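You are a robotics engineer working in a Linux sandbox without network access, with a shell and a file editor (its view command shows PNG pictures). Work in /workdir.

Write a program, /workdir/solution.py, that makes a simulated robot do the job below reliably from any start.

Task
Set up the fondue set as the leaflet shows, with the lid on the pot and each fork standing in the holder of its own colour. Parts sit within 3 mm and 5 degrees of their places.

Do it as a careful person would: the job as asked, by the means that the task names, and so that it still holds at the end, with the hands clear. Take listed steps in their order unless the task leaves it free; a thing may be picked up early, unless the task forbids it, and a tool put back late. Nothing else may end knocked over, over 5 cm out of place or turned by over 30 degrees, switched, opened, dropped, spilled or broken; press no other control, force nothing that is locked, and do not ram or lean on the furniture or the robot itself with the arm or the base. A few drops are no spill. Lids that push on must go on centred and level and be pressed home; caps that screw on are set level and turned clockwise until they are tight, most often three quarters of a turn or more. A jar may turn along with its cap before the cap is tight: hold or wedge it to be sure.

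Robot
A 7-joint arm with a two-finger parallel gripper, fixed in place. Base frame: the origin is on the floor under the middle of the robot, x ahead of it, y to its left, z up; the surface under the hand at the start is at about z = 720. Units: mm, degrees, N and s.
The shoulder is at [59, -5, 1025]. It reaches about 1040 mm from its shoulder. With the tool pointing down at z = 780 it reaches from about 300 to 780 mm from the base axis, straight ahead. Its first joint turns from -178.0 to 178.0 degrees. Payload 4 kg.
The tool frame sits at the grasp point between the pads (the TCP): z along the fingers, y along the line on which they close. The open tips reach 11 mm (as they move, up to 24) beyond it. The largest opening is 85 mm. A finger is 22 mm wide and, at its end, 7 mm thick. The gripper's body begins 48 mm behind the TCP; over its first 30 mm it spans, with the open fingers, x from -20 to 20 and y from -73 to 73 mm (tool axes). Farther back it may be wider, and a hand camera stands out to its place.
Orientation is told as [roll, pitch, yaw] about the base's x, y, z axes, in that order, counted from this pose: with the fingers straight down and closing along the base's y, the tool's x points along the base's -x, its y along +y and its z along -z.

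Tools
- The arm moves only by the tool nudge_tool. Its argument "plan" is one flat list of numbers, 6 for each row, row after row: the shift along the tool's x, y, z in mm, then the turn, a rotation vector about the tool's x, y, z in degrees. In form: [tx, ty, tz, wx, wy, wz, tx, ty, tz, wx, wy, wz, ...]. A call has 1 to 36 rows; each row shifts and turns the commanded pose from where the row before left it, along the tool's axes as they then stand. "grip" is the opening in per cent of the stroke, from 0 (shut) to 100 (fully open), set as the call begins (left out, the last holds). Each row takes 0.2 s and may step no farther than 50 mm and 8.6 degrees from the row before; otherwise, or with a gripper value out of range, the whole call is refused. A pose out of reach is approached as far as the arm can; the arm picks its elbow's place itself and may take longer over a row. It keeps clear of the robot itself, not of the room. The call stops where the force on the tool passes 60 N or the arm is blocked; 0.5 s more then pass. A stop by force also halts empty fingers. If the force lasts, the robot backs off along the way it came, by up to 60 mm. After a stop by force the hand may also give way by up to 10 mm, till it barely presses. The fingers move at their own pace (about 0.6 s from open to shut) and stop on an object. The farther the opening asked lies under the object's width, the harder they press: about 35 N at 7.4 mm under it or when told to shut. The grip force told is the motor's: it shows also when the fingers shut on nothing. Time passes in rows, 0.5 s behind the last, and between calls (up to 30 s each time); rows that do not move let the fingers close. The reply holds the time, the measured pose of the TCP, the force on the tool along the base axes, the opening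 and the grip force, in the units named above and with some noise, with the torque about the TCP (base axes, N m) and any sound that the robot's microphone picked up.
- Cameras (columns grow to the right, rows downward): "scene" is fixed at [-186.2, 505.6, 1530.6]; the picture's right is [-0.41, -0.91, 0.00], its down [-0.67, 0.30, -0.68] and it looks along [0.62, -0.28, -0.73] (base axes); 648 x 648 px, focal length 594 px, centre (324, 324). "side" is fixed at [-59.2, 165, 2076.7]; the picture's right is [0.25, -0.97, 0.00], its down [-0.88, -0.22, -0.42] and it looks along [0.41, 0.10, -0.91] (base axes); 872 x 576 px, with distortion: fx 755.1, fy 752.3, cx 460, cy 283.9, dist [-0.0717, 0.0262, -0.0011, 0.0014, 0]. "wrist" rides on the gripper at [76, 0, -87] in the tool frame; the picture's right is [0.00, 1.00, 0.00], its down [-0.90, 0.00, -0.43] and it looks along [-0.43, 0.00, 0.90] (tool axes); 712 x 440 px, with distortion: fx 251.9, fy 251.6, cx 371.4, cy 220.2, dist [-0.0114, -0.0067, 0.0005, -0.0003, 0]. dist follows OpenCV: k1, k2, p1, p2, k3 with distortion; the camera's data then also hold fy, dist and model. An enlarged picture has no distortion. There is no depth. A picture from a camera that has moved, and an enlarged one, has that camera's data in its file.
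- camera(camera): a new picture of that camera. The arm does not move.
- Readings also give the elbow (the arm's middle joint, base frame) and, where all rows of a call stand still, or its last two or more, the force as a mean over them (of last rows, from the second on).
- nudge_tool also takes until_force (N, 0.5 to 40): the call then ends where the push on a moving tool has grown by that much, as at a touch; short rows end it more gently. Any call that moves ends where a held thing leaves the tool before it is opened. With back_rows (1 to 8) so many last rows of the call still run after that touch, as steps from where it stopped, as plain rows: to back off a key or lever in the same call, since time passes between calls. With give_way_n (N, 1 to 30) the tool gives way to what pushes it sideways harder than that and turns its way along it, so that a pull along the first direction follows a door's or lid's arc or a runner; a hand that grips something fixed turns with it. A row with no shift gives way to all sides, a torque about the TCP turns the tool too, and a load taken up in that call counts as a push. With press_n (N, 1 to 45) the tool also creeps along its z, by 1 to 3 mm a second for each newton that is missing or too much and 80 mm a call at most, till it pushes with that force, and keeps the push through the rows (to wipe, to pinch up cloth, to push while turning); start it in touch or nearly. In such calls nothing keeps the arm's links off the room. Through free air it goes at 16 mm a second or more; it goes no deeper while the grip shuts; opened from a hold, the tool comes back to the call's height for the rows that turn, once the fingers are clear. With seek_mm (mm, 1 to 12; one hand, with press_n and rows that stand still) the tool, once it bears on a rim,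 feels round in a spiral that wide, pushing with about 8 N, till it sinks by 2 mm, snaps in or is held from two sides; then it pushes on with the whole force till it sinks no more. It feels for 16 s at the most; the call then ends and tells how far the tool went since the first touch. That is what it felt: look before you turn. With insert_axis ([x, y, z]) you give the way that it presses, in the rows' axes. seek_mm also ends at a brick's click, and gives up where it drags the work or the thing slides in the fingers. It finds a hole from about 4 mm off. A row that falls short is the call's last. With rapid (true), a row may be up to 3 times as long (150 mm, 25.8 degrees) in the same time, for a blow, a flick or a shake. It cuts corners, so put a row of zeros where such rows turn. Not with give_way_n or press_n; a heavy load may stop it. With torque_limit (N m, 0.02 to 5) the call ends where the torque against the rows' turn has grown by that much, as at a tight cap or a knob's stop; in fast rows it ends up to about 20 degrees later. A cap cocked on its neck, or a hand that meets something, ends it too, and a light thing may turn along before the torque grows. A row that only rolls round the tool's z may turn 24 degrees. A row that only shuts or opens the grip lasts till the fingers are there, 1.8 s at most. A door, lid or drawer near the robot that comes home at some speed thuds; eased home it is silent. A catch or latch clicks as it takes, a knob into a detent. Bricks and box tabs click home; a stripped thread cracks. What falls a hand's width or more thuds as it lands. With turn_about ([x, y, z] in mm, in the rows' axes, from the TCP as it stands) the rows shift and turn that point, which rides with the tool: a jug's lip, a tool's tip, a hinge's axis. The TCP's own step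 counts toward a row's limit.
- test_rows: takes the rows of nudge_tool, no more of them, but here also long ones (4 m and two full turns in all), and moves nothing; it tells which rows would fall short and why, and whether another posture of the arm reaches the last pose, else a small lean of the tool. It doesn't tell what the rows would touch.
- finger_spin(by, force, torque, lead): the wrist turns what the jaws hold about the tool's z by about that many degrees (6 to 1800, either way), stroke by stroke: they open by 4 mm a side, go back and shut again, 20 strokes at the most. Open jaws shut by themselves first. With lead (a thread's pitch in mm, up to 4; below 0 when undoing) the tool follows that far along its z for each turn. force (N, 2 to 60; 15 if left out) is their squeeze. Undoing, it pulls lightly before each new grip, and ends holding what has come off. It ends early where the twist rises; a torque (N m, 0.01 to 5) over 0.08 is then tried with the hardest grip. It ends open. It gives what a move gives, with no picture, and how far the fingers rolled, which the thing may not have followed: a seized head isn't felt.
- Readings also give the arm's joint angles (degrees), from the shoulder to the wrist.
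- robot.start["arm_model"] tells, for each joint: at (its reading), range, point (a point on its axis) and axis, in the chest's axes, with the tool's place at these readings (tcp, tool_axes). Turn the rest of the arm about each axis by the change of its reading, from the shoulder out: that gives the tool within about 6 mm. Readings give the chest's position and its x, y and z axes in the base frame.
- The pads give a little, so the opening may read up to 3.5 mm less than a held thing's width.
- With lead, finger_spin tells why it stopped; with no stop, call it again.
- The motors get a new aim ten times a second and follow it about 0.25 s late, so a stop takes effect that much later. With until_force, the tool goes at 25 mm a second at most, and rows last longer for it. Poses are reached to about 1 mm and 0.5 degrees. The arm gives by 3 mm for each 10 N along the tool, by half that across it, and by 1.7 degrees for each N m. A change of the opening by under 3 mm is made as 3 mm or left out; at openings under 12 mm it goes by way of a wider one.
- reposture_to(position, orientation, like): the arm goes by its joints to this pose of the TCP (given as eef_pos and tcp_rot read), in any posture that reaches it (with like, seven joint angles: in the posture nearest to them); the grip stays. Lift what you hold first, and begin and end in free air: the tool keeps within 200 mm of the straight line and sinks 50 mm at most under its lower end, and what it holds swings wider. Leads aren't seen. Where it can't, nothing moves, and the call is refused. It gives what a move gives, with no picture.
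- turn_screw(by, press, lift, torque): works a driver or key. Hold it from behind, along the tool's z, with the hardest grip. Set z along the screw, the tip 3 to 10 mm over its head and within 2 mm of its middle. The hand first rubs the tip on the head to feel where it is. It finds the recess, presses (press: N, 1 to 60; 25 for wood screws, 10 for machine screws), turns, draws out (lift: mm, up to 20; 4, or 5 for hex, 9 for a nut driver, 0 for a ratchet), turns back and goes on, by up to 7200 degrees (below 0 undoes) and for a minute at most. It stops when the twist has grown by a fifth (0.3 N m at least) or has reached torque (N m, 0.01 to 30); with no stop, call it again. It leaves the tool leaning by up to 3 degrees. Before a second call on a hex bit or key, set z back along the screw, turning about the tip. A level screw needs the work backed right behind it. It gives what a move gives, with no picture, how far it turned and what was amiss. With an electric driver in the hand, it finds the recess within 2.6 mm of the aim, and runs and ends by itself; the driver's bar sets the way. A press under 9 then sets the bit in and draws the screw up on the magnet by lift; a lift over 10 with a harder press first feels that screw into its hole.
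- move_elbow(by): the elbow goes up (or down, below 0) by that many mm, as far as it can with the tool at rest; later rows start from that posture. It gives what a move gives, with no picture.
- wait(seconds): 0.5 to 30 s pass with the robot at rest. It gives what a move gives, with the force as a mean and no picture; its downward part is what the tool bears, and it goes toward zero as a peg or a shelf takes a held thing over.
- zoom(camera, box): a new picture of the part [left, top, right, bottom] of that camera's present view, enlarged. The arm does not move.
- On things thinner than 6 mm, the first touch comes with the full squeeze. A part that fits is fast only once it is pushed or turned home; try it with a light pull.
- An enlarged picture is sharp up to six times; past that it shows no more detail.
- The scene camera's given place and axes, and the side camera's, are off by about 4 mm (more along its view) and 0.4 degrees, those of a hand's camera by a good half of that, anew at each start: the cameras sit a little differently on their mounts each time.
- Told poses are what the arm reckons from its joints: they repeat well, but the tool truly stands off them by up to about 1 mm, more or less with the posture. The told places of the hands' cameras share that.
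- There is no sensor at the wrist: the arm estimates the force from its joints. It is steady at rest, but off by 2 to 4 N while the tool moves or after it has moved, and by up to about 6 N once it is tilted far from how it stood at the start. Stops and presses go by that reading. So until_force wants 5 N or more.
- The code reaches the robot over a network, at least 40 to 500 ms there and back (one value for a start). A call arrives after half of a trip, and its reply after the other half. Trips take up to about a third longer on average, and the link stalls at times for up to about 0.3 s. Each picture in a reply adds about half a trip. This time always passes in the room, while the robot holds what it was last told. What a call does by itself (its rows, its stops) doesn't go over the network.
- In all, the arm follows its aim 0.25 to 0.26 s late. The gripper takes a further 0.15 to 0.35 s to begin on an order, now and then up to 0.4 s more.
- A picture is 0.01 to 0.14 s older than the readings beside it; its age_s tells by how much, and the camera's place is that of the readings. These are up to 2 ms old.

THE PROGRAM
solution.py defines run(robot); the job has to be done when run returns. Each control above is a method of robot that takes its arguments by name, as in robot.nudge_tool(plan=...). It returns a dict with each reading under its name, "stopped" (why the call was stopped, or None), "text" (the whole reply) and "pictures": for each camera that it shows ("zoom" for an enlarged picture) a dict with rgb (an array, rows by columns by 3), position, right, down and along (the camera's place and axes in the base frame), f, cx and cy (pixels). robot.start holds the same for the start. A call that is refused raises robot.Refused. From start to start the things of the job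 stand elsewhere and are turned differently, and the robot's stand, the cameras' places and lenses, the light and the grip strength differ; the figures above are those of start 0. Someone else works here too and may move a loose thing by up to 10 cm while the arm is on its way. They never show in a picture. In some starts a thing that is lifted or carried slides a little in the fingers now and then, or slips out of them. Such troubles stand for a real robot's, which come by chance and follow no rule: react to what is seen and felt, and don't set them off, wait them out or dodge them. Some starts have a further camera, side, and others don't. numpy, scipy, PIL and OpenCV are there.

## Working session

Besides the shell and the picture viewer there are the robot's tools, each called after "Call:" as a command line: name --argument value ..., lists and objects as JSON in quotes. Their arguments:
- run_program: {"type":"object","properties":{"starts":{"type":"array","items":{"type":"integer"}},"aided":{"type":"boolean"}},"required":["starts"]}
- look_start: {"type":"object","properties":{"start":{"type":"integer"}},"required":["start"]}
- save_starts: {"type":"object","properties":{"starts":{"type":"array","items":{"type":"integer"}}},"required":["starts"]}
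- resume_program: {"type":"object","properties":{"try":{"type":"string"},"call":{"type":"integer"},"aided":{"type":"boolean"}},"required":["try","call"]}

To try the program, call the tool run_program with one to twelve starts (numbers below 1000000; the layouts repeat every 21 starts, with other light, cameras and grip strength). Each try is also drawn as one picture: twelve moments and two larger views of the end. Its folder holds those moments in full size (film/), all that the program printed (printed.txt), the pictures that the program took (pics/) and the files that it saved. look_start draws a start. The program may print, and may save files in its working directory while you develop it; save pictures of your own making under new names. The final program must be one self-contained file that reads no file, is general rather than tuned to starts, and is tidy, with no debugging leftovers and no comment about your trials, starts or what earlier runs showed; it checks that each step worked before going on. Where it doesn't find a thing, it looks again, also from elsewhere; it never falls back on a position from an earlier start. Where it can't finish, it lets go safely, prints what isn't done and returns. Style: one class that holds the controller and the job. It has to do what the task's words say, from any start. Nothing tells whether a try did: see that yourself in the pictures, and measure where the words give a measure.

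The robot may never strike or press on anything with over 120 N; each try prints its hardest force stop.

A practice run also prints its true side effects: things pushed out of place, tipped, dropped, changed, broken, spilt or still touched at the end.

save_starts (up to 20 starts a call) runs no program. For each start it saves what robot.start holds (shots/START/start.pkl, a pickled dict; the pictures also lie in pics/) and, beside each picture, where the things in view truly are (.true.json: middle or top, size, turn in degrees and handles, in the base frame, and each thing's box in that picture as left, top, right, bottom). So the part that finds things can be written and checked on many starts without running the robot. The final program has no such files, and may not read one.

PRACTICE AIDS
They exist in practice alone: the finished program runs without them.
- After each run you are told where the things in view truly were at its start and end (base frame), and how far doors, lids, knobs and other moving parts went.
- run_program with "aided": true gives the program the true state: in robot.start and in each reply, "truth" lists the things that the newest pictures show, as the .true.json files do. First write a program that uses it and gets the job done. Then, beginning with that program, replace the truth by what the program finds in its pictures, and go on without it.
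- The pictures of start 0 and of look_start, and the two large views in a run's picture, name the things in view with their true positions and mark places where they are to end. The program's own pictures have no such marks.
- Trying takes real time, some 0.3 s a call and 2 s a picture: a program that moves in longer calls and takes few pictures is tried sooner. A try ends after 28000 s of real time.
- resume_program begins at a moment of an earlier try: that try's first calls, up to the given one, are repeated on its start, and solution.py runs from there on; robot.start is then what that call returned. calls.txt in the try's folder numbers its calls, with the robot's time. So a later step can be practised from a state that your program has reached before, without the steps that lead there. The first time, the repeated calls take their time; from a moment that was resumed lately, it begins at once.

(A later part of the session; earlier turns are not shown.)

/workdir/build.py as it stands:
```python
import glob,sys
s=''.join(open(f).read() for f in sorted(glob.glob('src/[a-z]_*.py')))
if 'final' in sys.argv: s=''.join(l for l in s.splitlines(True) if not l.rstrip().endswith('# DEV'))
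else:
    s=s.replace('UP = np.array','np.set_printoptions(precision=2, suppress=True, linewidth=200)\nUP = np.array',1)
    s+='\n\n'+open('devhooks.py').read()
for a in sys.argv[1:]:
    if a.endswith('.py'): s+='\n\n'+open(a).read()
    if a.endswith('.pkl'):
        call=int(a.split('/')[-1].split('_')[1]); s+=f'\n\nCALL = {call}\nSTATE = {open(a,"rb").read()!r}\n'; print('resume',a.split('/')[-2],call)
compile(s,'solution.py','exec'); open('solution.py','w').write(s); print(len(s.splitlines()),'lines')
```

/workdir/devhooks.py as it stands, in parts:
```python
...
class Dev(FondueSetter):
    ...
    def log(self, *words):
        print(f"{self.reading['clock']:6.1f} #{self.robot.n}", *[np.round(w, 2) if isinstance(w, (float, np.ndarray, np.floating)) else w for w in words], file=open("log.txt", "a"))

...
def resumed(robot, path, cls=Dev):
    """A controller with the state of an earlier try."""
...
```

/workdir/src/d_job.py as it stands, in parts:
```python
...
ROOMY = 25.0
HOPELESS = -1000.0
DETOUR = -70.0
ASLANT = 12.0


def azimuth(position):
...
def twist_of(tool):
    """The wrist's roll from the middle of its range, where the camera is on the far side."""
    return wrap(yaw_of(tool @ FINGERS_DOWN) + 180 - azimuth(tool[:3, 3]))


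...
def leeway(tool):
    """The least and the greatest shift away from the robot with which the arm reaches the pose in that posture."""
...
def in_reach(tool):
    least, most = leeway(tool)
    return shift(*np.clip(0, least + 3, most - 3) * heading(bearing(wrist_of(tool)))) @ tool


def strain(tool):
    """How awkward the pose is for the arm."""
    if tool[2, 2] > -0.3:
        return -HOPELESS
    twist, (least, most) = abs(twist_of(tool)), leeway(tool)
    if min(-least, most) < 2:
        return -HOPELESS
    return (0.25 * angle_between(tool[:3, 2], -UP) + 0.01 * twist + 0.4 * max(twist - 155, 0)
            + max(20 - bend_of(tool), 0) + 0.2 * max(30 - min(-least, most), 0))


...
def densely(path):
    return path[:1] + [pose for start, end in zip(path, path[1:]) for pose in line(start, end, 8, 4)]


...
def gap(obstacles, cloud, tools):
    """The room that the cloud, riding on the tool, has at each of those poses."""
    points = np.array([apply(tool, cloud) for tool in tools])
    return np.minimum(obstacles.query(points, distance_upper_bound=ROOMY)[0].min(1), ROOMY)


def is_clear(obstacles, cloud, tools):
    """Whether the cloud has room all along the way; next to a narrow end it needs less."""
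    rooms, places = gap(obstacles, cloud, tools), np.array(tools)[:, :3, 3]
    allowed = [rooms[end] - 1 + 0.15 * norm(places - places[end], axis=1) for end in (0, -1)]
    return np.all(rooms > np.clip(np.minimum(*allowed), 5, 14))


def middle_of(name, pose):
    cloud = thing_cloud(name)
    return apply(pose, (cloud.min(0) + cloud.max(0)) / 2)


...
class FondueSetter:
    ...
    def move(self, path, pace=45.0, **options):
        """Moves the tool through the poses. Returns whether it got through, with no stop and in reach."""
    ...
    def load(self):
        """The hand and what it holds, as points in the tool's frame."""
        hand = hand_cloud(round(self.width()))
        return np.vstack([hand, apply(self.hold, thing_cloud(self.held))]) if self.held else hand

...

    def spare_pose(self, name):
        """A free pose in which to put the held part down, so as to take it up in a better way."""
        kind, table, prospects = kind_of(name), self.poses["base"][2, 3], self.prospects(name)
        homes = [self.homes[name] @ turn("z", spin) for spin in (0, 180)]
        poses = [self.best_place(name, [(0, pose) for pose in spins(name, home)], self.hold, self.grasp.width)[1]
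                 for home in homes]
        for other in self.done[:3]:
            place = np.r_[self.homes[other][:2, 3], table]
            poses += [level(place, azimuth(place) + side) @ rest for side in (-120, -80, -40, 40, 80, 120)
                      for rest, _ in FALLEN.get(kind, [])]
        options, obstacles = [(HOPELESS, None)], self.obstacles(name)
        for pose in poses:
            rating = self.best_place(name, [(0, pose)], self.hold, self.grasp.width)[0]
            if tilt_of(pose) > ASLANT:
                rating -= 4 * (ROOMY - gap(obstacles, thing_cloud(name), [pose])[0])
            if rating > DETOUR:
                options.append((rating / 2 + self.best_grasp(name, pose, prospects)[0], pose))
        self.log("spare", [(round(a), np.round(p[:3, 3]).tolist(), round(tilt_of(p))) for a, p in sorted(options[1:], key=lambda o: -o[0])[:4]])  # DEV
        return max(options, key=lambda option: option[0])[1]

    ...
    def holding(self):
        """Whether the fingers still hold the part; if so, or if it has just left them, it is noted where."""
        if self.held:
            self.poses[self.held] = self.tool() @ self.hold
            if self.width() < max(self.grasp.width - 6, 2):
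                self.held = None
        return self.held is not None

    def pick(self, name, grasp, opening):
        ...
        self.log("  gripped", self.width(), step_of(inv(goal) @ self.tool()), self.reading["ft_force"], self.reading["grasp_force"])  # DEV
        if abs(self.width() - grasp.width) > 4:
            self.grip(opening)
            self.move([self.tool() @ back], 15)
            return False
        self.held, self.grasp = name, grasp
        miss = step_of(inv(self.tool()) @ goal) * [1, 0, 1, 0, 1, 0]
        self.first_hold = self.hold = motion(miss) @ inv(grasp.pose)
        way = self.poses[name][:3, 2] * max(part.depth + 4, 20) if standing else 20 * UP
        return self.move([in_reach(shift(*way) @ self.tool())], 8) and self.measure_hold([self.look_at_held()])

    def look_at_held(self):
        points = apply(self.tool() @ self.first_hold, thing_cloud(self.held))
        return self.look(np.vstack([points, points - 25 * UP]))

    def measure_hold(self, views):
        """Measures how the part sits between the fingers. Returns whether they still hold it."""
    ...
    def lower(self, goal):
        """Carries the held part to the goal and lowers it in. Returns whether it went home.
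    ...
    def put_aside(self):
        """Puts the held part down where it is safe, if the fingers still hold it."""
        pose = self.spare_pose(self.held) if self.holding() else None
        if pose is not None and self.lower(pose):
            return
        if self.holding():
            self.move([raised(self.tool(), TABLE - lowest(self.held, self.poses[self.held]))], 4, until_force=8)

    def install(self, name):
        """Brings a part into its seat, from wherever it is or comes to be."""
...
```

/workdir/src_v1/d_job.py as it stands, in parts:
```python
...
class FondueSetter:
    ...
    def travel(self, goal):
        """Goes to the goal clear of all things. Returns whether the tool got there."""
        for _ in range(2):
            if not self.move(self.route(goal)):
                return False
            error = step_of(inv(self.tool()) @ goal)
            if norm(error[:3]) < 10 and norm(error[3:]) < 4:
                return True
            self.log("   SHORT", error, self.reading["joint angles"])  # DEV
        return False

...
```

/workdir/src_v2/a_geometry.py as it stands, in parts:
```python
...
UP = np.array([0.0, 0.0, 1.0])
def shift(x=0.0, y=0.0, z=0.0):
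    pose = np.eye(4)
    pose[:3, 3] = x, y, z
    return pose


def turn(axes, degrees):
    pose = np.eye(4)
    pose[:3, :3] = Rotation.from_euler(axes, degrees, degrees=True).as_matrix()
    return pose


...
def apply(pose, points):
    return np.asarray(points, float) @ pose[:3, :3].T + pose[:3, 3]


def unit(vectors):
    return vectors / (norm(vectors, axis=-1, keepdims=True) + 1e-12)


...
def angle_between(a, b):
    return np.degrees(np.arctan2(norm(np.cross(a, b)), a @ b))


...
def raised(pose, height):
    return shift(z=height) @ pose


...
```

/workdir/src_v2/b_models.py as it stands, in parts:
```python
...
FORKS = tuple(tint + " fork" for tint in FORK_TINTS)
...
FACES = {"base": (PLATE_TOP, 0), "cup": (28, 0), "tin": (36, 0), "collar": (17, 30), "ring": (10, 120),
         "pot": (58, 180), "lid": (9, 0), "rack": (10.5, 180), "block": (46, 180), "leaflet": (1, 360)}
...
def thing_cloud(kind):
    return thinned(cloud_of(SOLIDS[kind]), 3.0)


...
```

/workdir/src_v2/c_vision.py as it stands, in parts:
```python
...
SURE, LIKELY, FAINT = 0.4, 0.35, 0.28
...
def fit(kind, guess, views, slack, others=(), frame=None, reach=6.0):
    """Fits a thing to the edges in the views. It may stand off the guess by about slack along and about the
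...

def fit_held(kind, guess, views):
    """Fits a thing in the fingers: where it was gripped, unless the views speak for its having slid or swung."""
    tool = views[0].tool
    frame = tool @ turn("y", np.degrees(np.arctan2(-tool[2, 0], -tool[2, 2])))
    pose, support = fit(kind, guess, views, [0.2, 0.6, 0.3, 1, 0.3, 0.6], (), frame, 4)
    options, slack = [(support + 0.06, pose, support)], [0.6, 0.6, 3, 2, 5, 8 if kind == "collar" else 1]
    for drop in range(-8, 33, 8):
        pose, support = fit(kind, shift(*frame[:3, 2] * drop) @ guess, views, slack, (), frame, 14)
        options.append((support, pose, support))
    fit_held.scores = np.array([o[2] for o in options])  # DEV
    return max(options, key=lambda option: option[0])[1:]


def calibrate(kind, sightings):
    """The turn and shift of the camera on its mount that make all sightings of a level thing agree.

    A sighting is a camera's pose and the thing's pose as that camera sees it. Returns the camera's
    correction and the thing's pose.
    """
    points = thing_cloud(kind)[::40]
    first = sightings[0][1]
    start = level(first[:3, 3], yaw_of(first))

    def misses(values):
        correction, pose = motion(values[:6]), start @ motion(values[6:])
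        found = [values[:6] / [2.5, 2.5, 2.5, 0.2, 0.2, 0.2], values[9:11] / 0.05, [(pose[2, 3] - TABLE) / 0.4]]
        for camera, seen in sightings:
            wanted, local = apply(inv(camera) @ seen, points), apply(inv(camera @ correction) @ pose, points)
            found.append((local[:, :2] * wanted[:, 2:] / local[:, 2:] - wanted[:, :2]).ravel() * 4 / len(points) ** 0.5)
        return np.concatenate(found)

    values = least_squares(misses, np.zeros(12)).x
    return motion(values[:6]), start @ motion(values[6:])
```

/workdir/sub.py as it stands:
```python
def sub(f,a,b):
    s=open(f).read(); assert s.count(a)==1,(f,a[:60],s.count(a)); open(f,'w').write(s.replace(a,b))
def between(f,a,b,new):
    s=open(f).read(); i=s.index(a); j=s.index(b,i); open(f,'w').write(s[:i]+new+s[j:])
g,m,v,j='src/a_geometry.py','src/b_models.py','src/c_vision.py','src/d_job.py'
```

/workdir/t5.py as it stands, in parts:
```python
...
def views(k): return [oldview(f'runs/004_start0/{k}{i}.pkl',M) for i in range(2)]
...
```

View /workdir/v/a.png

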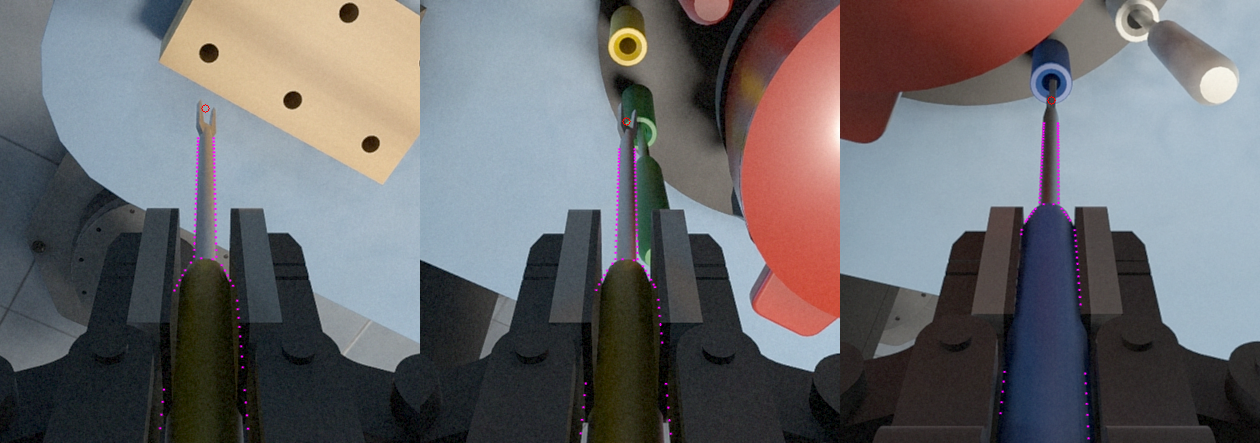

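```bash
cd /workdir && head -24 src/a_geometry.py && python3 - <<'EOF'
from sub import *
between(v,'def fit_held(','def calibrate(','''def fit_held(kind, guess, views):
    """Fits a thing in the fingers: where it was gripped, unless the views speak for its having slid or swung.

    A fork may also slide a long way along its own axis, into the hand as well as out of it.
    """
    tool = views[0].tool
    frame = tool @ turn("y", np.degrees(np.arctan2(-tool[2, 0], -tool[2, 2])))
    loose = [0.6, 0.6, 3, 2, 5, 8 if kind == "collar" else 1]
    tries = [(0.06, guess, [0.2, 0.6, 0.3, 1, 0.3, 0.6], 4)]
    tries += [(0.0, shift(*frame[:3, 2] * drop) @ guess, loose, 14) for drop in range(-8, 33, 8)]
    if kind in FORKS:
        tries += [(0.03, guess @ shift(z=along), [0.3, 0.6, 3, 1, 0.5, 1], 8) for along in range(-24, 57, 8)]
    options = [(favour, *fit(kind, start, views, slack, (), frame, reach)) for favour, start, slack, reach in tries]
    fit_held.scores = np.array([o[2] for o in options])  # DEV
    return max(options, key=lambda option: option[0] + option[2])[1:]


''')
sub(j,'''        for other in self.done[:3]:
            place = np.r_[self.homes[other][:2, 3], table]
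''','''        for other in filter(FACES.__contains__, self.done):
            place = np.r_[self.homes[other][:2, 3], table]
''')
sub(j,'''                rating -= 4 * (ROOMY - gap(obstacles, thing_cloud(name), [pose])[0])
''','''                rating -= 4 * (ROOMY - gap(obstacles, thing_cloud(name), [pose])[0])
                rating -= max((0 if kind == "leg" else ROLLING) - self.inset(name, pose), 0)
''')
sub(j,'''    def spare_pose(self, name):
''','''    def inset(self, name, pose):
        """How far a part in that pose stays inside the stretch of table on which the things were laid out."""
        points = np.vstack([apply(home, thing_cloud(thing))[::7] for thing, home in self.homes.items()])
        sides = ConvexHull(points[:, :2]).equations
        return -(apply(pose, thing_cloud(name))[:, :2] @ sides[:, :2].T + sides[:, 2]).max()

    def spare_pose(self, name):
''')
sub(j,'''ASLANT = 12.0
''','''ASLANT = 12.0
ROLLING = 60.0
''')
sub(j,'''        way = self.poses[name][:3, 2] * max(part.depth + 4, 20) if standing else 20 * UP
        return self.move([in_reach(shift(*way) @ self.tool())], 8) and self.measure_hold([self.look_at_held()])
''','''        way = [shift(*self.poses[name][:3, 2] * max(part.depth + 4, 20)) @ self.tool()] if standing else self.way_out()
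        return self.move([in_reach(tool) for tool in way], 8) and self.measure_hold([self.look_at_held()])

    def way_out(self):
        """The way that lifts a lying part, and draws it out from under anything that hangs over it."""
        cloud, obstacles, lifted = self.load(), self.obstacles(self.held), raised(self.tool(), 20)
        outward = unit((middle_of(self.held, self.poses[self.held]) - self.poses["base"][:3, 3]) * [1, 1, 0])
        lengthwise = self.poses[self.held][:3, 2] * [1, 1, 0]
        for distance, direction in product((0, 40, 80, 120), (outward, lengthwise, -lengthwise)):
            out = in_reach(shift(*distance * direction) @ lifted)
            if is_clear(obstacles, cloud, densely([lifted, out, raised(out, 170)])):
                self.log("   way out", distance, direction)  # DEV
                return [lifted, out]
        return [lifted]
''')
sub(j,'''        pose = self.spare_pose(self.held) if self.holding() else None
        if pose is not None and self.lower(pose):
            return
        if self.holding():
''','''        for _ in range(2):
            pose = self.spare_pose(self.held) if self.holding() else None
            if pose is not None and self.lower(pose):
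                return
            self.unreached += [self.tool()] if self.holding() else []
        if self.holding():
''')
EOF
grep -n "cKDTree" src/a_geometry.py; ls runs/040_start148/state_*blue* runs/040_start139/state_*yellow* runs/040_start144/state_*orange*; ls exp
```

```text
"""Sets up the fondue set: burner, legs, ring, pot, lid and forks, in the leaflet's order.

Every thing is modelled from a few turned or extruded solids. The models are found in the hand
camera's pictures, fitted to their edges, and also serve to keep the hand clear of the other things.
Poses are 4 x 4 matrices in the robot's base frame; units are mm, degrees and N.
"""
import os, pickle, time  # DEV
from contextlib import suppress
from functools import lru_cache
from itertools import product
from types import SimpleNamespace

import cv2
import numpy as np
from numpy.linalg import inv, norm
from scipy.ndimage import label
from scipy.optimize import least_squares, linear_sum_assignment
from scipy.spatial import cKDTree
from scipy.spatial.transform import Rotation

# ---------------------------------------------------------------- poses

UP = np.array([0.0, 0.0, 1.0])

18:from scipy.spatial import cKDTree
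runs/040_start139/state_310_try_yellow_fork.pkl
runs/040_start139/state_327_try_yellow_fork.pkl
runs/040_start144/state_268_try_orange_fork.pkl
runs/040_start144/state_277_lost_orange_fork.pkl
runs/040_start144/state_290_try_orange_fork.pkl
runs/040_start144/state_311_try_orange_fork.pkl
runs/040_start148/state_269_try_blue_fork.pkl
runs/040_start148/state_287_lost_blue_fork.pkl
runs/040_start148/state_300_try_blue_fork.pkl
runs/040_start148/state_337_lost_blue_fork.pkl
runs/040_start148/state_350_try_blue_fork.pkl
runs/040_start148/state_371_lost_blue_fork.pkl
drops.py
forkpose.npy
lay.py
legpose.npy
lost.py
moved.py
p.py
```

```bash
cd /workdir && sed -i 's/^from scipy.spatial import cKDTree/from scipy.spatial import ConvexHull, cKDTree/' src/a_geometry.py && cat > exp/go.py <<'EOF'
def run(robot):
    j = resumed(robot, STATE)
    try:
        j.install(j.job)
    except RuntimeError as e:
        j.log("STOPPED", e)
EOF
cat > t44.py <<'EOF'
from dev import *
from multiprocessing import Pool
def one(f):
    v=load(f); name=v.d['items'][0][0]; guess=v.d['poses'][name]; tool=v.tool
    if v.width<3: return None
    p,s=fit_held(name,guess,[v]); old=v.d['items'][0][1]
    return f,s,(inv(tool)@p)[:3,3]-(inv(tool)@old)[:3,3],v.width,fit_held.scores[0]
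fs=[f for r in ('037','038','040') for f in sorted(glob.glob(f'runs/{r}*/d*held*fork.pkl'))]
cv2.setNumThreads(1)
with Pool() as P: out=[o for o in P.map(one,fs,8) if o]
print(len(out))
for f,s,d,w,s0 in out:
    if norm(d)>1.5: print(f[5:-4],round(s,2),'firm',round(s0,2),d,w)
EOF
time OMP_NUM_THREADS=1 OPENBLAS_NUM_THREADS=1 timeout 560 python3 t44.py; python3 build.py exp/go.py runs/040_start148/state_269_try_blue_fork.pkl
```

```text
661
040_start139/d109_held_yellow_fork 0.72 firm 0.2 [  8.4   -0.08 -35.01] 12.0
040_start139/d110_held_yellow_fork 0.79 firm 0.21 [ -0.34  -0.64 -45.89] 12.0
040_start139/d111_held_yellow_fork 0.73 firm 0.26 [  0.17  -0.66 -46.34] 12.0
040_start148/d098_held_blue_fork 0.79 firm 0.2 [ 9.32  0.17 -6.06] 11.9
040_start148/d099_held_blue_fork 0.79 firm 0.22 [18.02  0.38 -9.47] 11.9
040_start148/d100_held_blue_fork 0.8 firm 0.23 [18.06  0.38 -9.51] 11.9
040_start148/d113_held_blue_fork 0.69 firm 0.23 [ 1.33  0.17 -1.68] 12.5
040_start148/d115_held_blue_fork 0.63 firm 0.22 [ 1.32  0.17 -1.68] 12.5
040_start148/d116_held_blue_fork 0.64 firm 0.37 [ 1.47  0.23 -1.87] 12.5
040_start148/d126_held_blue_fork 0.69 firm 0.55 [  9.04  -0.55 -13.9 ] 4.9
040_start148/d127_held_blue_fork 0.6 firm 0.55 [  9.08  -0.48 -13.85] 4.9
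resume 040_start148 269
1801 lines
real	4m30.412s
user	8m51.308s
sys	0m2.870s
```

Call:
resume_program --try "040_start148" --call 269

```text
start 148: the program ran to its end; ended at 546 s after 28 calls; force stops 0; side effects: none; picture: runs/041_start148/film.png
truly, at the start (base frame, mm): fondue stand base middle [514.0, 351.0, 749.0], turned -45.0 degrees; burner cup middle [295.0, 300.0, 734.0], turned 89.0 degrees; fuel tin middle [331.0, 211.0, 738.0], turned -9.0 degrees; flame collar middle [473.0, 141.0, 728.0], turned -23.0 degrees; bowed leg middle [498.0, 661.0, 781.0], turned 43.0 degrees; bowed leg middle [533.0, 622.0, 781.0], turned 43.0 degrees; bowed leg middle [569.0, 584.0, 781.0], turned 43.0 degrees; pot ring middle [378.0, 519.0, 725.0], turned -23.0 degrees; fondue pot middle [696.0, 199.0, 751.0], turned -48.0 degrees; pot lid middle [601.0, 59.0, 740.0], turned -53.0 degrees; red fondue fork middle [246.0, 436.0, 808.0], turned -49.0 degrees; yellow fondue fork middle [185.0, 439.0, 808.0], turned -49.0 degrees; green fondue fork middle [275.0, 404.0, 808.0], turned -49.0 degrees; blue fondue fork middle [213.0, 407.0, 808.0], turned -49.0 degrees; white fondue fork middle [242.0, 375.0, 808.0], turned -49.0 degrees; orange fondue fork middle [218.0, 468.0, 808.0], turned -49.0 degrees
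truly, at the end (base frame, mm): fondue stand base middle [514.0, 351.0, 749.0], turned -45.0 degrees; burner cup middle [515.0, 351.0, 743.0], turned 89.0 degrees; fuel tin middle [515.0, 351.0, 751.0], turned -39.0 degrees; flame collar middle [515.0, 351.0, 765.0], turned -16.0 degrees; bowed leg middle [464.0, 301.0, 778.0], turned -135.0 degrees; bowed leg middle [496.0, 420.0, 778.0], turned 105.0 degrees; bowed leg middle [583.0, 333.0, 778.0], turned -15.0 degrees; pot ring middle [508.0, 345.0, 819.0], turned -45.0 degrees; fondue pot middle [514.0, 352.0, 849.0], turned 45.0 degrees; pot lid middle [514.0, 351.0, 894.0], turned -8.0 degrees; red fondue fork middle [438.0, 424.0, 812.0], turned 0.0 degrees; yellow fondue fork middle [184.0, 439.0, 808.0], turned -49.0 degrees; green fondue fork middle [412.0, 342.0, 811.0], turned -135.0 degrees; blue fondue fork middle [502.0, 248.0, 812.0], turned -139.0 degrees; white fondue fork middle [552.0, 256.0, 811.0], turned -76.0 degrees; orange fondue fork middle [217.0, 468.0, 808.0], turned -49.0 degrees
```

```bash
cd /workdir && sed 's/  */ /g' runs/041_start148/log.txt | grep -vE '#[0-9]+ *$' | cut -c1-150; python3 build.py exp/go.py runs/040_start148/state_300_try_blue_fork.pkl
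```

```text
 502.6 #271 grasp blue fork twist 61.68 lean 4.62 bend 41.95 width 13 cost 0.0
 507.4 #274 fit blue fork [ 0.4 1.02 -0.02 -0.07 -0.16 -0. ] support 0.84
 513.6 #277 gripped 12.8 [-0.07 0.5 0.45 -0.11 0.11 -0.15] [0.3, -0.7, -1.5] 37.6
 515.8 #279 hold SLID [ 0.04 -0.24 -22.88 -0.1 -0.31 0. ] foot [ -0.77 0.02 -22.89] [0.18 0.63 0.54 0.22 0.19 0.17 0.17 0.18 0.15 0.15 0.37 0.43 0.79 
 515.8 #279 lower blue fork twist 30.66 lean 0.42 bend 52.54
 515.8 #279 way blue fork 40 80
 523.7 #283 hold SLID [ -0.49 -0.14 -17.71 -0.03 -2.71 -0. ] foot [ -7.66 -0.07 -17.89] [0.17 0.84 0.66 0.21 0.19 0.19 0.18 0.11 0.16 0.18 0.35 0.54 0
 523.7 #284 fit base [ 0.21 0.67 0.2 0. -0.01 0.09] support 0.8
 530.0 #286 STOP stopped in row 11: the force on the tool changed by as much as was ask [507.4, 252.3, 896.4] [-0.5, 0.1, -0.7] 11.9
 530.0 #286 lowered [ 0.82 0.03 33.41 0.18 0.02 0.12] [-0.5, 0.1, -0.7] [0.05, -0.02, -0.16] 27.2
 530.0 #286 NOT HOME
 531.8 #287 way blue fork 40 0
 534.6 #291 hold SLID [ 0.46 -0.1 -23.06 0. -0.54 -0. ] foot [ -0.97 -0.1 -23.06] [0.19 0.68 0.33 0.3 0.23 0.2 0.21 0.16 0.15 0.15 0.25 0.52 0.76 0.75
 534.6 #292 fit base [-0.11 -0.19 0.47 0.01 -0.02 -0.01] support 0.8
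 543.0 #294 lowered [-0.96 -0.36 -1.78 0.13 0.15 0.02] [-2.7, -1.3, 0.5] [-0.11, 0.1, 0.03] 25.4
 545.9 #297 fit blue fork [ 1.78 -0.6 -0.03 -2.15 -2.87 0. ] support 0.79
 545.9 #297 placed blue fork [ 0.82 -0.96 -1.81 -2.05 -2.72 0.02] 
resume 040_start148 300
1801 lines
```

Call:
resume_program --try "040_start148" --call 300

```text
start 148: the program ran to its end; ended at 817 s after 112 calls; force stops 0; side effects: none; picture: runs/042_start148/film.png
truly, at the start (base frame, mm): fondue stand base middle [514.0, 351.0, 749.0], turned -45.0 degrees; burner cup middle [295.0, 300.0, 734.0], turned 89.0 degrees; fuel tin middle [331.0, 211.0, 738.0], turned -9.0 degrees; flame collar middle [473.0, 141.0, 728.0], turned -23.0 degrees; bowed leg middle [498.0, 661.0, 781.0], turned 43.0 degrees; bowed leg middle [533.0, 622.0, 781.0], turned 43.0 degrees; bowed leg middle [569.0, 584.0, 781.0], turned 43.0 degrees; pot ring middle [378.0, 519.0, 725.0], turned -23.0 degrees; fondue pot middle [696.0, 199.0, 751.0], turned -48.0 degrees; pot lid middle [601.0, 59.0, 740.0], turned -53.0 degrees; red fondue fork middle [246.0, 436.0, 808.0], turned -49.0 degrees; yellow fondue fork middle [185.0, 439.0, 808.0], turned -49.0 degrees; green fondue fork middle [275.0, 404.0, 808.0], turned -49.0 degrees; blue fondue fork middle [213.0, 407.0, 808.0], turned -49.0 degrees; white fondue fork middle [242.0, 375.0, 808.0], turned -49.0 degrees; orange fondue fork middle [218.0, 468.0, 808.0], turned -49.0 degrees
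truly, at the end (base frame, mm): fondue stand base middle [514.0, 351.0, 749.0], turned -45.0 degrees; burner cup middle [515.0, 352.0, 743.0], turned 88.0 degrees; bowed leg middle [464.0, 301.0, 778.0], turned -135.0 degrees; bowed leg middle [583.0, 333.0, 778.0], turned -15.0 degrees; pot ring middle [508.0, 345.0, 819.0], turned -45.0 degrees; fondue pot middle [514.0, 352.0, 849.0], turned 45.0 degrees; pot lid middle [514.0, 351.0, 894.0], turned -8.0 degrees; red fondue fork middle [438.0, 424.0, 812.0], turned 0.0 degrees; yellow fondue fork middle [184.0, 439.0, 808.0], turned -49.0 degrees; green fondue fork middle [412.0, 342.0, 811.0], turned -135.0 degrees; blue fondue fork middle [505.0, 249.0, 811.0], turned 176.0 degrees; white fondue fork middle [552.0, 256.0, 811.0], turned -76.0 degrees; orange fondue fork middle [217.0, 468.0, 808.0], turned -49.0 degrees; fork block middle [233.0, 425.0, 743.0], turned -49.0 degrees
```

```bash
cd /workdir && sed 's/  */ /g' runs/042_start148/log.txt | grep -E '^ ?[0-9]+\.[0-9] #' | grep -vE '#[0-9]+ *$|fit base|options' | cut -c1-135
```

```text
 558.2 #302 grasp blue fork twist 39.63 lean 24.51 bend 19.13 width 13 cost 0.0
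 566.0 #305 fit blue fork [ -0.38 -10.96 -8.74 -1.61 -0. 0.07] support 0.08
 570.8 #307 gripped 0.0 [ 0.58 -0.07 0.28 -0.15 0.09 -0.11] [0.1, -1.1, 0.3] 30.5
 573.8 #309 LOST blue fork [481.9 164.7 802.5]
 585.7 #316 on stack blue fork 0.04
 585.7 #316 again blue fork [(0.66, [477, 248, 733], 95), (0.66, [477, 248, 733], 95), (0.65, [477, 248, 732], 95), (0.65, [477, 248, 7
 599.5 #322 closely blue fork 0.57 [477.71 248.81 732.89] 
 599.5 #322 UNSEATED blue fork [ 73.21 23.9 11.08 -1.64 -95.02 -1.51] 
 599.5 #322 grasp blue fork twist 49.05 lean 27.03 bend 24.61 width 13 cost 0.0
 611.6 #325 fit blue fork [-0.02 -0.14 -0.21 0.04 0.05 -0. ] support 0.66
 616.5 #327 gripped 12.8 [ 0.19 -0.45 0.35 0.02 0.02 -0.24] [-0.5, -1.3, -0.1] 38.0
 618.2 #329 hold firm [ 0.31 0.01 -0.28 -0.08 0.48 0.26] foot [ 0.96 0.74 -1.44] [0.74 0.76 0.76 0.75 0.61 0.56 0.53 0.41 0.42 0.43 0.7
 618.2 #329 lower blue fork twist -117.02 lean 68.46 bend 73.01
 618.2 #329 way blue fork 80 -30
 618.2 #329 TIGHT route 0.44
 637.5 #334 hold SLID [ 1.97 -0.15 3.13 -0.02 -8.45 0.65] foot [-10.97 1.37 22.41] [0.55 0.51 0.73 0.73 0.38 0.32 0.37 0.27 0.32 0.55 0
 642.5 #337 STOP stopped in row 5: the force on the tool changed by as much as was aske [507.0, 227.8, 938.8] [0.9, -3.8, 1.3] 12.8
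 642.5 #337 lowered [ 0.43 -0.02 50.29 -0.13 -0.1 0.06] [0.9, -3.8, 1.3] [0.3, 0.18, 0.11] -34.4
 642.5 #337 NOT HOME
 644.0 #338 way blue fork 40 0
 646.9 #342 hold SLID [ 2.39 -0.21 2.95 -0.08 -8.87 0.56] foot [-11.26 1.17 23.14] [0.54 0.53 0.75 0.74 0.74 0.29 0.33 0.23 0.29 0.54 0
 652.2 #345 STOP stopped in row 6: the force on the tool changed by as much as was aske [506.1, 229.3, 938.6] [-0.8, -2.4, 0.6] 12.8
 652.2 #345 lowered [-0.55 0.66 49.81 0.12 0.27 -0.16] [-0.8, -2.4, 0.6] [0.23, 0.02, 0.0] -34.2
 652.2 #345 NOT HOME
 653.7 #346 way blue fork 40 0
 656.5 #350 hold SLID [ 1.76 -0.21 3.15 0. -7.86 0.57] foot [-10.18 1.09 21.15] [0.55 0.58 0.75 0.75 0.74 0.37 0.32 0.24 0.29 0.54 0.56
 662.0 #353 STOP stopped in row 6: the force on the tool changed by as much as was aske [506.1, 228.1, 938.4] [0.6, -2.9, 0.1] 12.8
 679.3 #354 seek clock: 679.3
 680.6 #355 STOP stopped in row 3: the force on the tool changed by as much as was aske [504.1, 233.7, 936.9] [-0.2, -3.4, -0.2] 12.8
 680.6 #355 lowered [-4.79 -1.01 48.54 0.29 -0.11 0.02] [-0.2, -3.4, -0.2] [0.46, -0.13, -0.08] -33.5
 680.6 #355 NOT HOME
 682.0 #356 spare [(42, [218.0, 412.0, 725.0], 5), (42, [218.0, 412.0, 725.0], 5), (34, [680.0, 334.0, 726.0], 90), (33, [770.0, 313.0,
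 682.0 #356 lower blue fork twist -112.43 lean 60.28 bend 64.85
 682.0 #356 way blue fork 40 80
 691.8 #360 hold SLID [ 0.01 -0.01 0.45 0.03 -4.18 -0.03] foot [-6.02 -0.13 10.22] [0.6 0.67 0.65 0.65 0.56 0.3 0.25 0.21 0.29 0.62 0.6
 697.5 #362 STOP stopped in row 8: the force on the tool changed by as much as was aske [222.8, 388.1, 922.1] [-0.8, -2.5, 1.9] 12.8
 697.5 #362 lowered [-0.15 2.86 40.89 -0.13 0.01 0.09] [-0.8, -2.5, 1.9] [0.07, 0.11, 0.02] -17.3
 697.5 #362 NOT HOME
 699.1 #363 way blue fork 40 0
 701.9 #367 hold firm [-1.37 -0.01 -0.1 0.01 -1.01 -0.02] foot [-2.76 -0.08 2.29] [0.6 0.61 0.61 0.61 0.41 0.29 0.29 0.22 0.26 0.6 0.61
 707.5 #369 STOP stopped in row 8: the force on the tool changed by as much as was aske [223.1, 388.1, 920.2] [-1.0, -3.4, 1.3] 12.8
 707.5 #369 lowered [ 0.09 4.17 40.48 0.32 -0.03 0.07] [-1.0, -3.4, 1.3] [0.31, -0.07, -0.39] -14.2
 707.5 #369 NOT HOME
 709.1 #370 way blue fork 40 0
 711.9 #374 hold firm [-1.3 -0.07 -0.22 -0.03 -0.91 0.14] foot [-2.56 0.3 1.95] [0.57 0.57 0.55 0.55 0.4 0.26 0.35 0.26 0.3 0.57 0.57 0
 717.2 #376 STOP stopped in row 8: the force on the tool changed by as much as was aske [222.2, 387.9, 920.3] [-0.4, -1.2, 1.6] 12.8
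 734.5 #377 seek clock: 734.5
 735.8 #378 STOP stopped in row 3: the force on the tool changed by as much as was aske [227.3, 383.3, 918.2] [-0.5, -2.5, 1.3] 12.8
 735.8 #378 lowered [ 5.09 2.84 38.68 0.26 0.54 2.74] [-0.5, -2.5, 1.3] [0.32, 0.01, -0.17] -15.4
 735.8 #378 NOT HOME
 737.6 #379 spare [(35, [680.0, 334.0, 726.0], 90), (34, [770.0, 313.0, 726.0], 90), (34, [218.0, 412.0, 725.0], 5), (34, [218.0, 412.0
 737.6 #379 lower blue fork twist 81.84 lean 22.93 bend 63.22
 737.6 #379 way blue fork 180 0
 753.6 #384 hold SLID [-1.63 0.09 0.59 -0.12 -3.63 -0.35] foot [-6.83 -0.55 9.1 ] [0.39 0.69 0.69 0.7 0.55 0.55 0.54 0.32 0.3 0.34 0.55
 758.4 #386 lowered [ 0.03 -0.27 0.33 -0.02 -0.25 0.43] [-2.2, -2.4, 5.6] [0.44, -0.06, 0.01] 95.7
 772.1 #394 closely blue fork 0.73 [691.26 251.54 725.68] 
 772.1 #394 UNSEATED blue fork [ 82.24 -174.47 -3.85 5.5 -89.43 5.54] 
 772.1 #394 grasp blue fork twist -97.91 lean 45.55 bend 74.6 width 13 cost 0.0
 785.6 #397 fit blue fork [ 0.24 -0.4 -1.01 -0.12 -0.12 -0. ] support 0.7
 790.8 #399 gripped 12.8 [-0.45 0.31 -0.13 0.05 -0.03 -0.14] [-1.7, -2.0, 1.5] 37.6
 790.8 #399 way out 0 [ 0.87 -0.49 0. ]
 792.5 #401 hold firm [-0.08 -0.03 -0.07 0.01 -0.15 -0.03] foot [-0.41 0. -0.32] [0.63 0.49 0.48 0.46 0.24 0.24 0.17 0.38 0.47 0.54 0.6
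 792.5 #401 lower blue fork twist 47.33 lean 44.12 bend 43.32
 792.5 #401 way blue fork 100 30
 805.4 #406 hold firm [-0.04 -0.04 -0.05 0.02 -0.15 -0. ] foot [-0.37 -0.09 -0.3 ] [0.78 0.77 0.78 0.78 0.77 0.65 0.32 0.38 0.77 0.78 0
 813.3 #409 lowered [ 0.38 -0.02 -0.07 -0.1 0.04 0.06] [-0.4, -2.9, 5.4] [0.36, 0.13, 0.06] 90.5
 816.7 #412 fit blue fork [ 0.19 -0.19 0.02 0.25 -0.21 0. ] support 0.76
 816.7 #412 placed blue fork [ 0.57 -0.21 0.05 0.17 -0.22 0.06] 
```

```bash
cd /workdir && grep -n "^SURE\|^LIKELY\|^FAINT" src/*.py; python3 - <<'EOF'
from sub import *
between(v,'def fit_held(','def calibrate(','''def fit_held(kind, guess, views):
    """Fits a thing in the fingers: where it was gripped, unless the views speak for its having slid or swung.

    A fork may also slide a long way along its own axis, into the hand as well as out of it.
    """
    tool = views[0].tool
    frame = tool @ turn("y", np.degrees(np.arctan2(-tool[2, 0], -tool[2, 2])))
    pose, support = fit(kind, guess, views, [0.2, 0.6, 0.3, 1, 0.3, 0.6], (), frame, 4)
    options, loose = [(0.06, pose, support)], [0.6, 0.6, 3, 2, 5, 8 if kind == "collar" else 1]
    options += [(0.0, *fit(kind, shift(*frame[:3, 2] * drop) @ guess, views, loose, (), frame, 14))
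                for drop in range(-8, 33, 8)]
    if kind in FORKS and support < SURE:
        options += [(0.07, *fit(kind, guess @ shift(z=along), views, [0.3, 0.6, 3, 1, 0.5, 1], (), frame, 8))
                    for along in range(-24, 57, 8)]
    fit_held.scores = np.array([o[2] for o in options])  # DEV
    return max(options, key=lambda option: option[0] + option[2])[1:]


''')
sub(j,'''    twist, (least, most) = abs(twist_of(tool)), leeway(tool)
    if min(-least, most) < 2:
        return -HOPELESS
    return (0.25 * angle_between(tool[:3, 2], -UP) + 0.01 * twist + 0.4 * max(twist - 155, 0)
''','''    lean, twist, (least, most) = angle_between(tool[:3, 2], -UP), abs(twist_of(tool)), leeway(tool)
    if min(-least, most) < 2:
        return -HOPELESS
    return (0.25 * lean + 10 * max(lean - 58, 0) + 0.01 * twist + 0.4 * max(twist - 155, 0)
''')
between(j,'''        for distance, direction in product((0, 40, 80, 120)''','''    def look_at_held(''','''        outs = [in_reach(shift(*distance * direction) @ lifted)
                for distance in (0, 40, 80, 120) for direction in (outward, lengthwise, -lengthwise)]
        rooms = [gap(obstacles, cloud, densely([lifted, out, raised(out, 170)])).min() for out in outs]
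        self.log("   way out", np.array(rooms))  # DEV
        return [lifted, outs[np.round(np.minimum(rooms, 12)).argmax()]]

''')
EOF
ls runs/042_start148/state_*; python3 build.py exp/go.py runs/042_start148/state_322_try_blue_fork.pkl; sed -n '320,324p' runs/042_start148/calls.txt
```

```text
src/c_vision.py:4:SURE, LIKELY, FAINT = 0.4, 0.35, 0.28
runs/042_start148/state_302_try_blue_fork.pkl
runs/042_start148/state_309_lost_blue_fork.pkl
runs/042_start148/state_322_try_blue_fork.pkl
runs/042_start148/state_394_try_blue_fork.pkl
resume 042_start148 322
1801 lines
320 597.0 s zoom
321 599.5 s nudge_tool
322 599.6 s zoom
323 607.3 s nudge_tool
324 611.6 s nudge_tool
```

Call:
resume_program --try "042_start148" --call 322

```text
start 148: the program ran to its end; ended at 709 s after 42 calls; force stops 0; side effects: none; picture: runs/043_start148/film.png
truly, at the start (base frame, mm): fondue stand base middle [514.0, 351.0, 749.0], turned -45.0 degrees; burner cup middle [295.0, 300.0, 734.0], turned 89.0 degrees; fuel tin middle [331.0, 211.0, 738.0], turned -9.0 degrees; flame collar middle [473.0, 141.0, 728.0], turned -23.0 degrees; bowed leg middle [498.0, 661.0, 781.0], turned 43.0 degrees; bowed leg middle [533.0, 622.0, 781.0], turned 43.0 degrees; bowed leg middle [569.0, 584.0, 781.0], turned 43.0 degrees; pot ring middle [378.0, 519.0, 725.0], turned -23.0 degrees; fondue pot middle [696.0, 199.0, 751.0], turned -48.0 degrees; pot lid middle [601.0, 59.0, 740.0], turned -53.0 degrees; red fondue fork middle [246.0, 436.0, 808.0], turned -49.0 degrees; yellow fondue fork middle [185.0, 439.0, 808.0], turned -49.0 degrees; green fondue fork middle [275.0, 404.0, 808.0], turned -49.0 degrees; blue fondue fork middle [213.0, 407.0, 808.0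], turned -49.0 degrees; white fondue fork middle [242.0, 375.0, 808.0], turned -49.0 degrees; orange fondue fork middle [218.0, 468.0, 808.0], turned -49.0 degrees
truly, at the end (base frame, mm): fondue stand base middle [514.0, 351.0, 749.0], turned -45.0 degrees; burner cup middle [515.0, 352.0, 743.0], turned 88.0 degrees; bowed leg middle [464.0, 301.0, 778.0], turned -135.0 degrees; bowed leg middle [496.0, 420.0, 778.0], turned 105.0 degrees; bowed leg middle [583.0, 333.0, 778.0], turned -15.0 degrees; pot ring middle [508.0, 345.0, 819.0], turned -45.0 degrees; fondue pot middle [514.0, 352.0, 849.0], turned 45.0 degrees; pot lid middle [514.0, 351.0, 894.0], turned -8.0 degrees; red fondue fork middle [438.0, 424.0, 812.0], turned 0.0 degrees; yellow fondue fork middle [184.0, 439.0, 808.0], turned -49.0 degrees; green fondue fork middle [412.0, 342.0, 811.0], turned -135.0 degrees; blue fondue fork middle [505.0, 250.0, 812.0], turned 176.0 degrees; white fondue fork middle [552.0, 256.0, 811.0], turned -76.0 degrees; orange fondue fork middle [217.0, 468.0, 808.0], turned -49.0 degrees; fork block middle [233.0, 425.0, 743.0], turned -49.0 degrees
```

```bash
cd /workdir && sed 's/  */ /g' runs/043_start148/log.txt | grep -E '^ ?[0-9]+\.[0-9] #' | grep -vE '#[0-9]+ *$|fit base|options' | cut -c1-135; python3 build.py exp/go.py runs/040_start139/state_310_try_yellow_fork.pkl
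```

```text
 601.1 #324 grasp blue fork twist -131.32 lean 5.03 bend 22.82 width 13 cost 0.0
 610.8 #327 fit blue fork [ 0.07 0.51 0.31 0.11 -0.01 -0.01] support 0.75
 615.7 #329 gripped 12.8 [-1.26 0.07 -0.32 -0.3 -0.07 0. ] [-0.6, -0.3, 1.0] 38.0
 615.7 #329 way out [0.15 0.15 0.15 1.74 1.57 0.17 2.04 2.04 0.13 2.04 2.04 0.12]
 618.4 #331 hold firm [-0.21 0.12 -0.29 -0.1 -0.16 -0.04] foot [-0.26 0.24 -0.7 ] [0.64 0.63 0.63 0.61 0.54 0.54 0.14] 12.8
 618.4 #331 spare [(38, [680.0, 334.0, 726.0], 90), (37, [770.0, 313.0, 726.0], 90), (31, [373.0, 230.0, 726.0], 90), (26, [611.0, 194.
 618.4 #331 lower blue fork twist -98.6 lean 0.13 bend 63.11
 618.4 #331 way blue fork 180 0
 618.4 #331 TIGHT route 1.45
 646.4 #335 hold firm [-0.28 -0.31 -0.22 0.31 0.2 -0.47] foot [-0.2 0.82 0.33] [0.64 0.64 0.66 0.65 0.55 0.65 0.64] 12.8
 651.5 #338 lowered [ 0.07 -1.8 0.09 -0.23 0.07 -0.09] [-1.9, -0.8, 4.8] [0.23, 0.01, 0.11] -85.1
 665.7 #346 closely blue fork 0.75 [691.98 252.48 725.86] 
 665.7 #346 UNSEATED blue fork [ 83.64 -176.45 -3.74 5.28 -89.5 5.31] 
 665.7 #346 grasp blue fork twist -98.27 lean 45.61 bend 74.29 width 13 cost 0.0
 678.5 #349 fit blue fork [ 0.05 -0.45 -0.38 -0.1 -0.02 -0. ] support 0.76
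 683.3 #351 gripped 12.8 [ 0.28 -0.13 -1.45 0.11 -0.07 0.01] [-0.4, -1.4, 0.3] 38.4
 683.3 #351 way out [25. 25. 25. 25. 25. 25. 25. 25. 25. 25. 25. 25.]
 685.1 #353 hold firm [-0.01 -0.11 -0. -0.37 -0.09 -0.48] foot [-0.22 1.56 -0.17] [0.65 0.53 0.48 0.65 0.26 0.25 0.22] 12.8
 685.1 #353 lower blue fork twist 47.07 lean 44.03 bend 43.73
 685.1 #353 way blue fork 100 30
 697.5 #358 hold firm [ 0.03 -0.1 0. -0.34 -0.13 -0.37] foot [-0.27 1.35 -0.24] [0.8 0.79 0.8 0.79 0.79 0.39 0.35] 12.8
 704.9 #361 lowered [-1.51 0.34 0.21 -0.08 0.37 -0.18] [-0.2, -3.5, 3.9] [0.39, 0.1, 0.0] 114.5
 708.5 #364 fit blue fork [ 1.11 -0.58 -0.02 0.34 -0.1 0. ] support 0.8
 708.5 #364 placed blue fork [-0.4 -0.25 0.2 0.35 0.23 -0.18] 
resume 040_start139 310
1801 lines
```

Call:
resume_program --try "040_start139" --call 310

```text
start 139: the program ran to its end; ended at 685 s after 78 calls; force stops 0; side effects: none; picture: runs/044_start139/film.png
truly, at the start (base frame, mm): fondue stand base middle [508.0, 378.0, 749.0], turned -46.0 degrees; burner cup middle [212.0, 375.0, 734.0], turned -145.0 degrees; fuel tin middle [324.0, 330.0, 738.0], turned -69.0 degrees; flame collar middle [445.0, 193.0, 728.0], turned -72.0 degrees; bowed leg middle [435.0, 697.0, 781.0], turned 42.0 degrees; bowed leg middle [470.0, 658.0, 781.0], turned 42.0 degrees; bowed leg middle [505.0, 620.0, 781.0], turned 42.0 degrees; pot ring middle [335.0, 566.0, 725.0], turned -47.0 degrees; fondue pot middle [762.0, 207.0, 751.0], turned 7.0 degrees; pot lid middle [551.0, 105.0, 740.0], turned 47.0 degrees; red fondue fork middle [254.0, 480.0, 808.0], turned -45.0 degrees; yellow fondue fork middle [192.0, 479.0, 808.0], turned -45.0 degrees; green fondue fork middle [284.0,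 449.0, 808.0], turned -45.0 degrees; blue fondue fork middle [222.0, 449.0, 808.0], turned -45.0 degrees; white fondue fork middle [253.0, 418.0, 808.0], turned -45.0 degrees; orange fondue fork middle [223.0, 510.0, 808.0], turned -45.0 degrees
truly, at the end (base frame, mm): fondue stand base middle [508.0, 378.0, 749.0], turned -46.0 degrees; burner cup middle [508.0, 378.0, 743.0], turned 4.0 degrees; fuel tin middle [509.0, 378.0, 751.0], turned -71.0 degrees; flame collar middle [509.0, 378.0, 765.0], turned -46.0 degrees; bowed leg middle [457.0, 329.0, 778.0], turned -136.0 degrees; bowed leg middle [491.0, 448.0, 778.0], turned 104.0 degrees; bowed leg middle [577.0, 359.0, 778.0], turned -16.0 degrees; pot ring middle [502.0, 372.0, 819.0], turned -46.0 degrees; fondue pot middle [508.0, 378.0, 849.0], turned 44.0 degrees; pot lid middle [508.0, 378.0, 894.0], turned 76.0 degrees; red fondue fork middle [441.0, 451.0, 812.0], turned -16.0 degrees; yellow fondue fork middle [415.0, 411.0, 811.0], turned 36.0 degrees; green fondue fork middle [409.0, 374.0, 812.0], turned -136.0 degrees; blue fondue fork middle [501.0, 279.0, 812.0], turned -136.0 degrees; white fondue fork middle [542.0, 282.0, 811.0], turned -76.0 degrees; orange fondue fork middle [583.0, 305.0, 811.0], turned -92.0 degrees
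```

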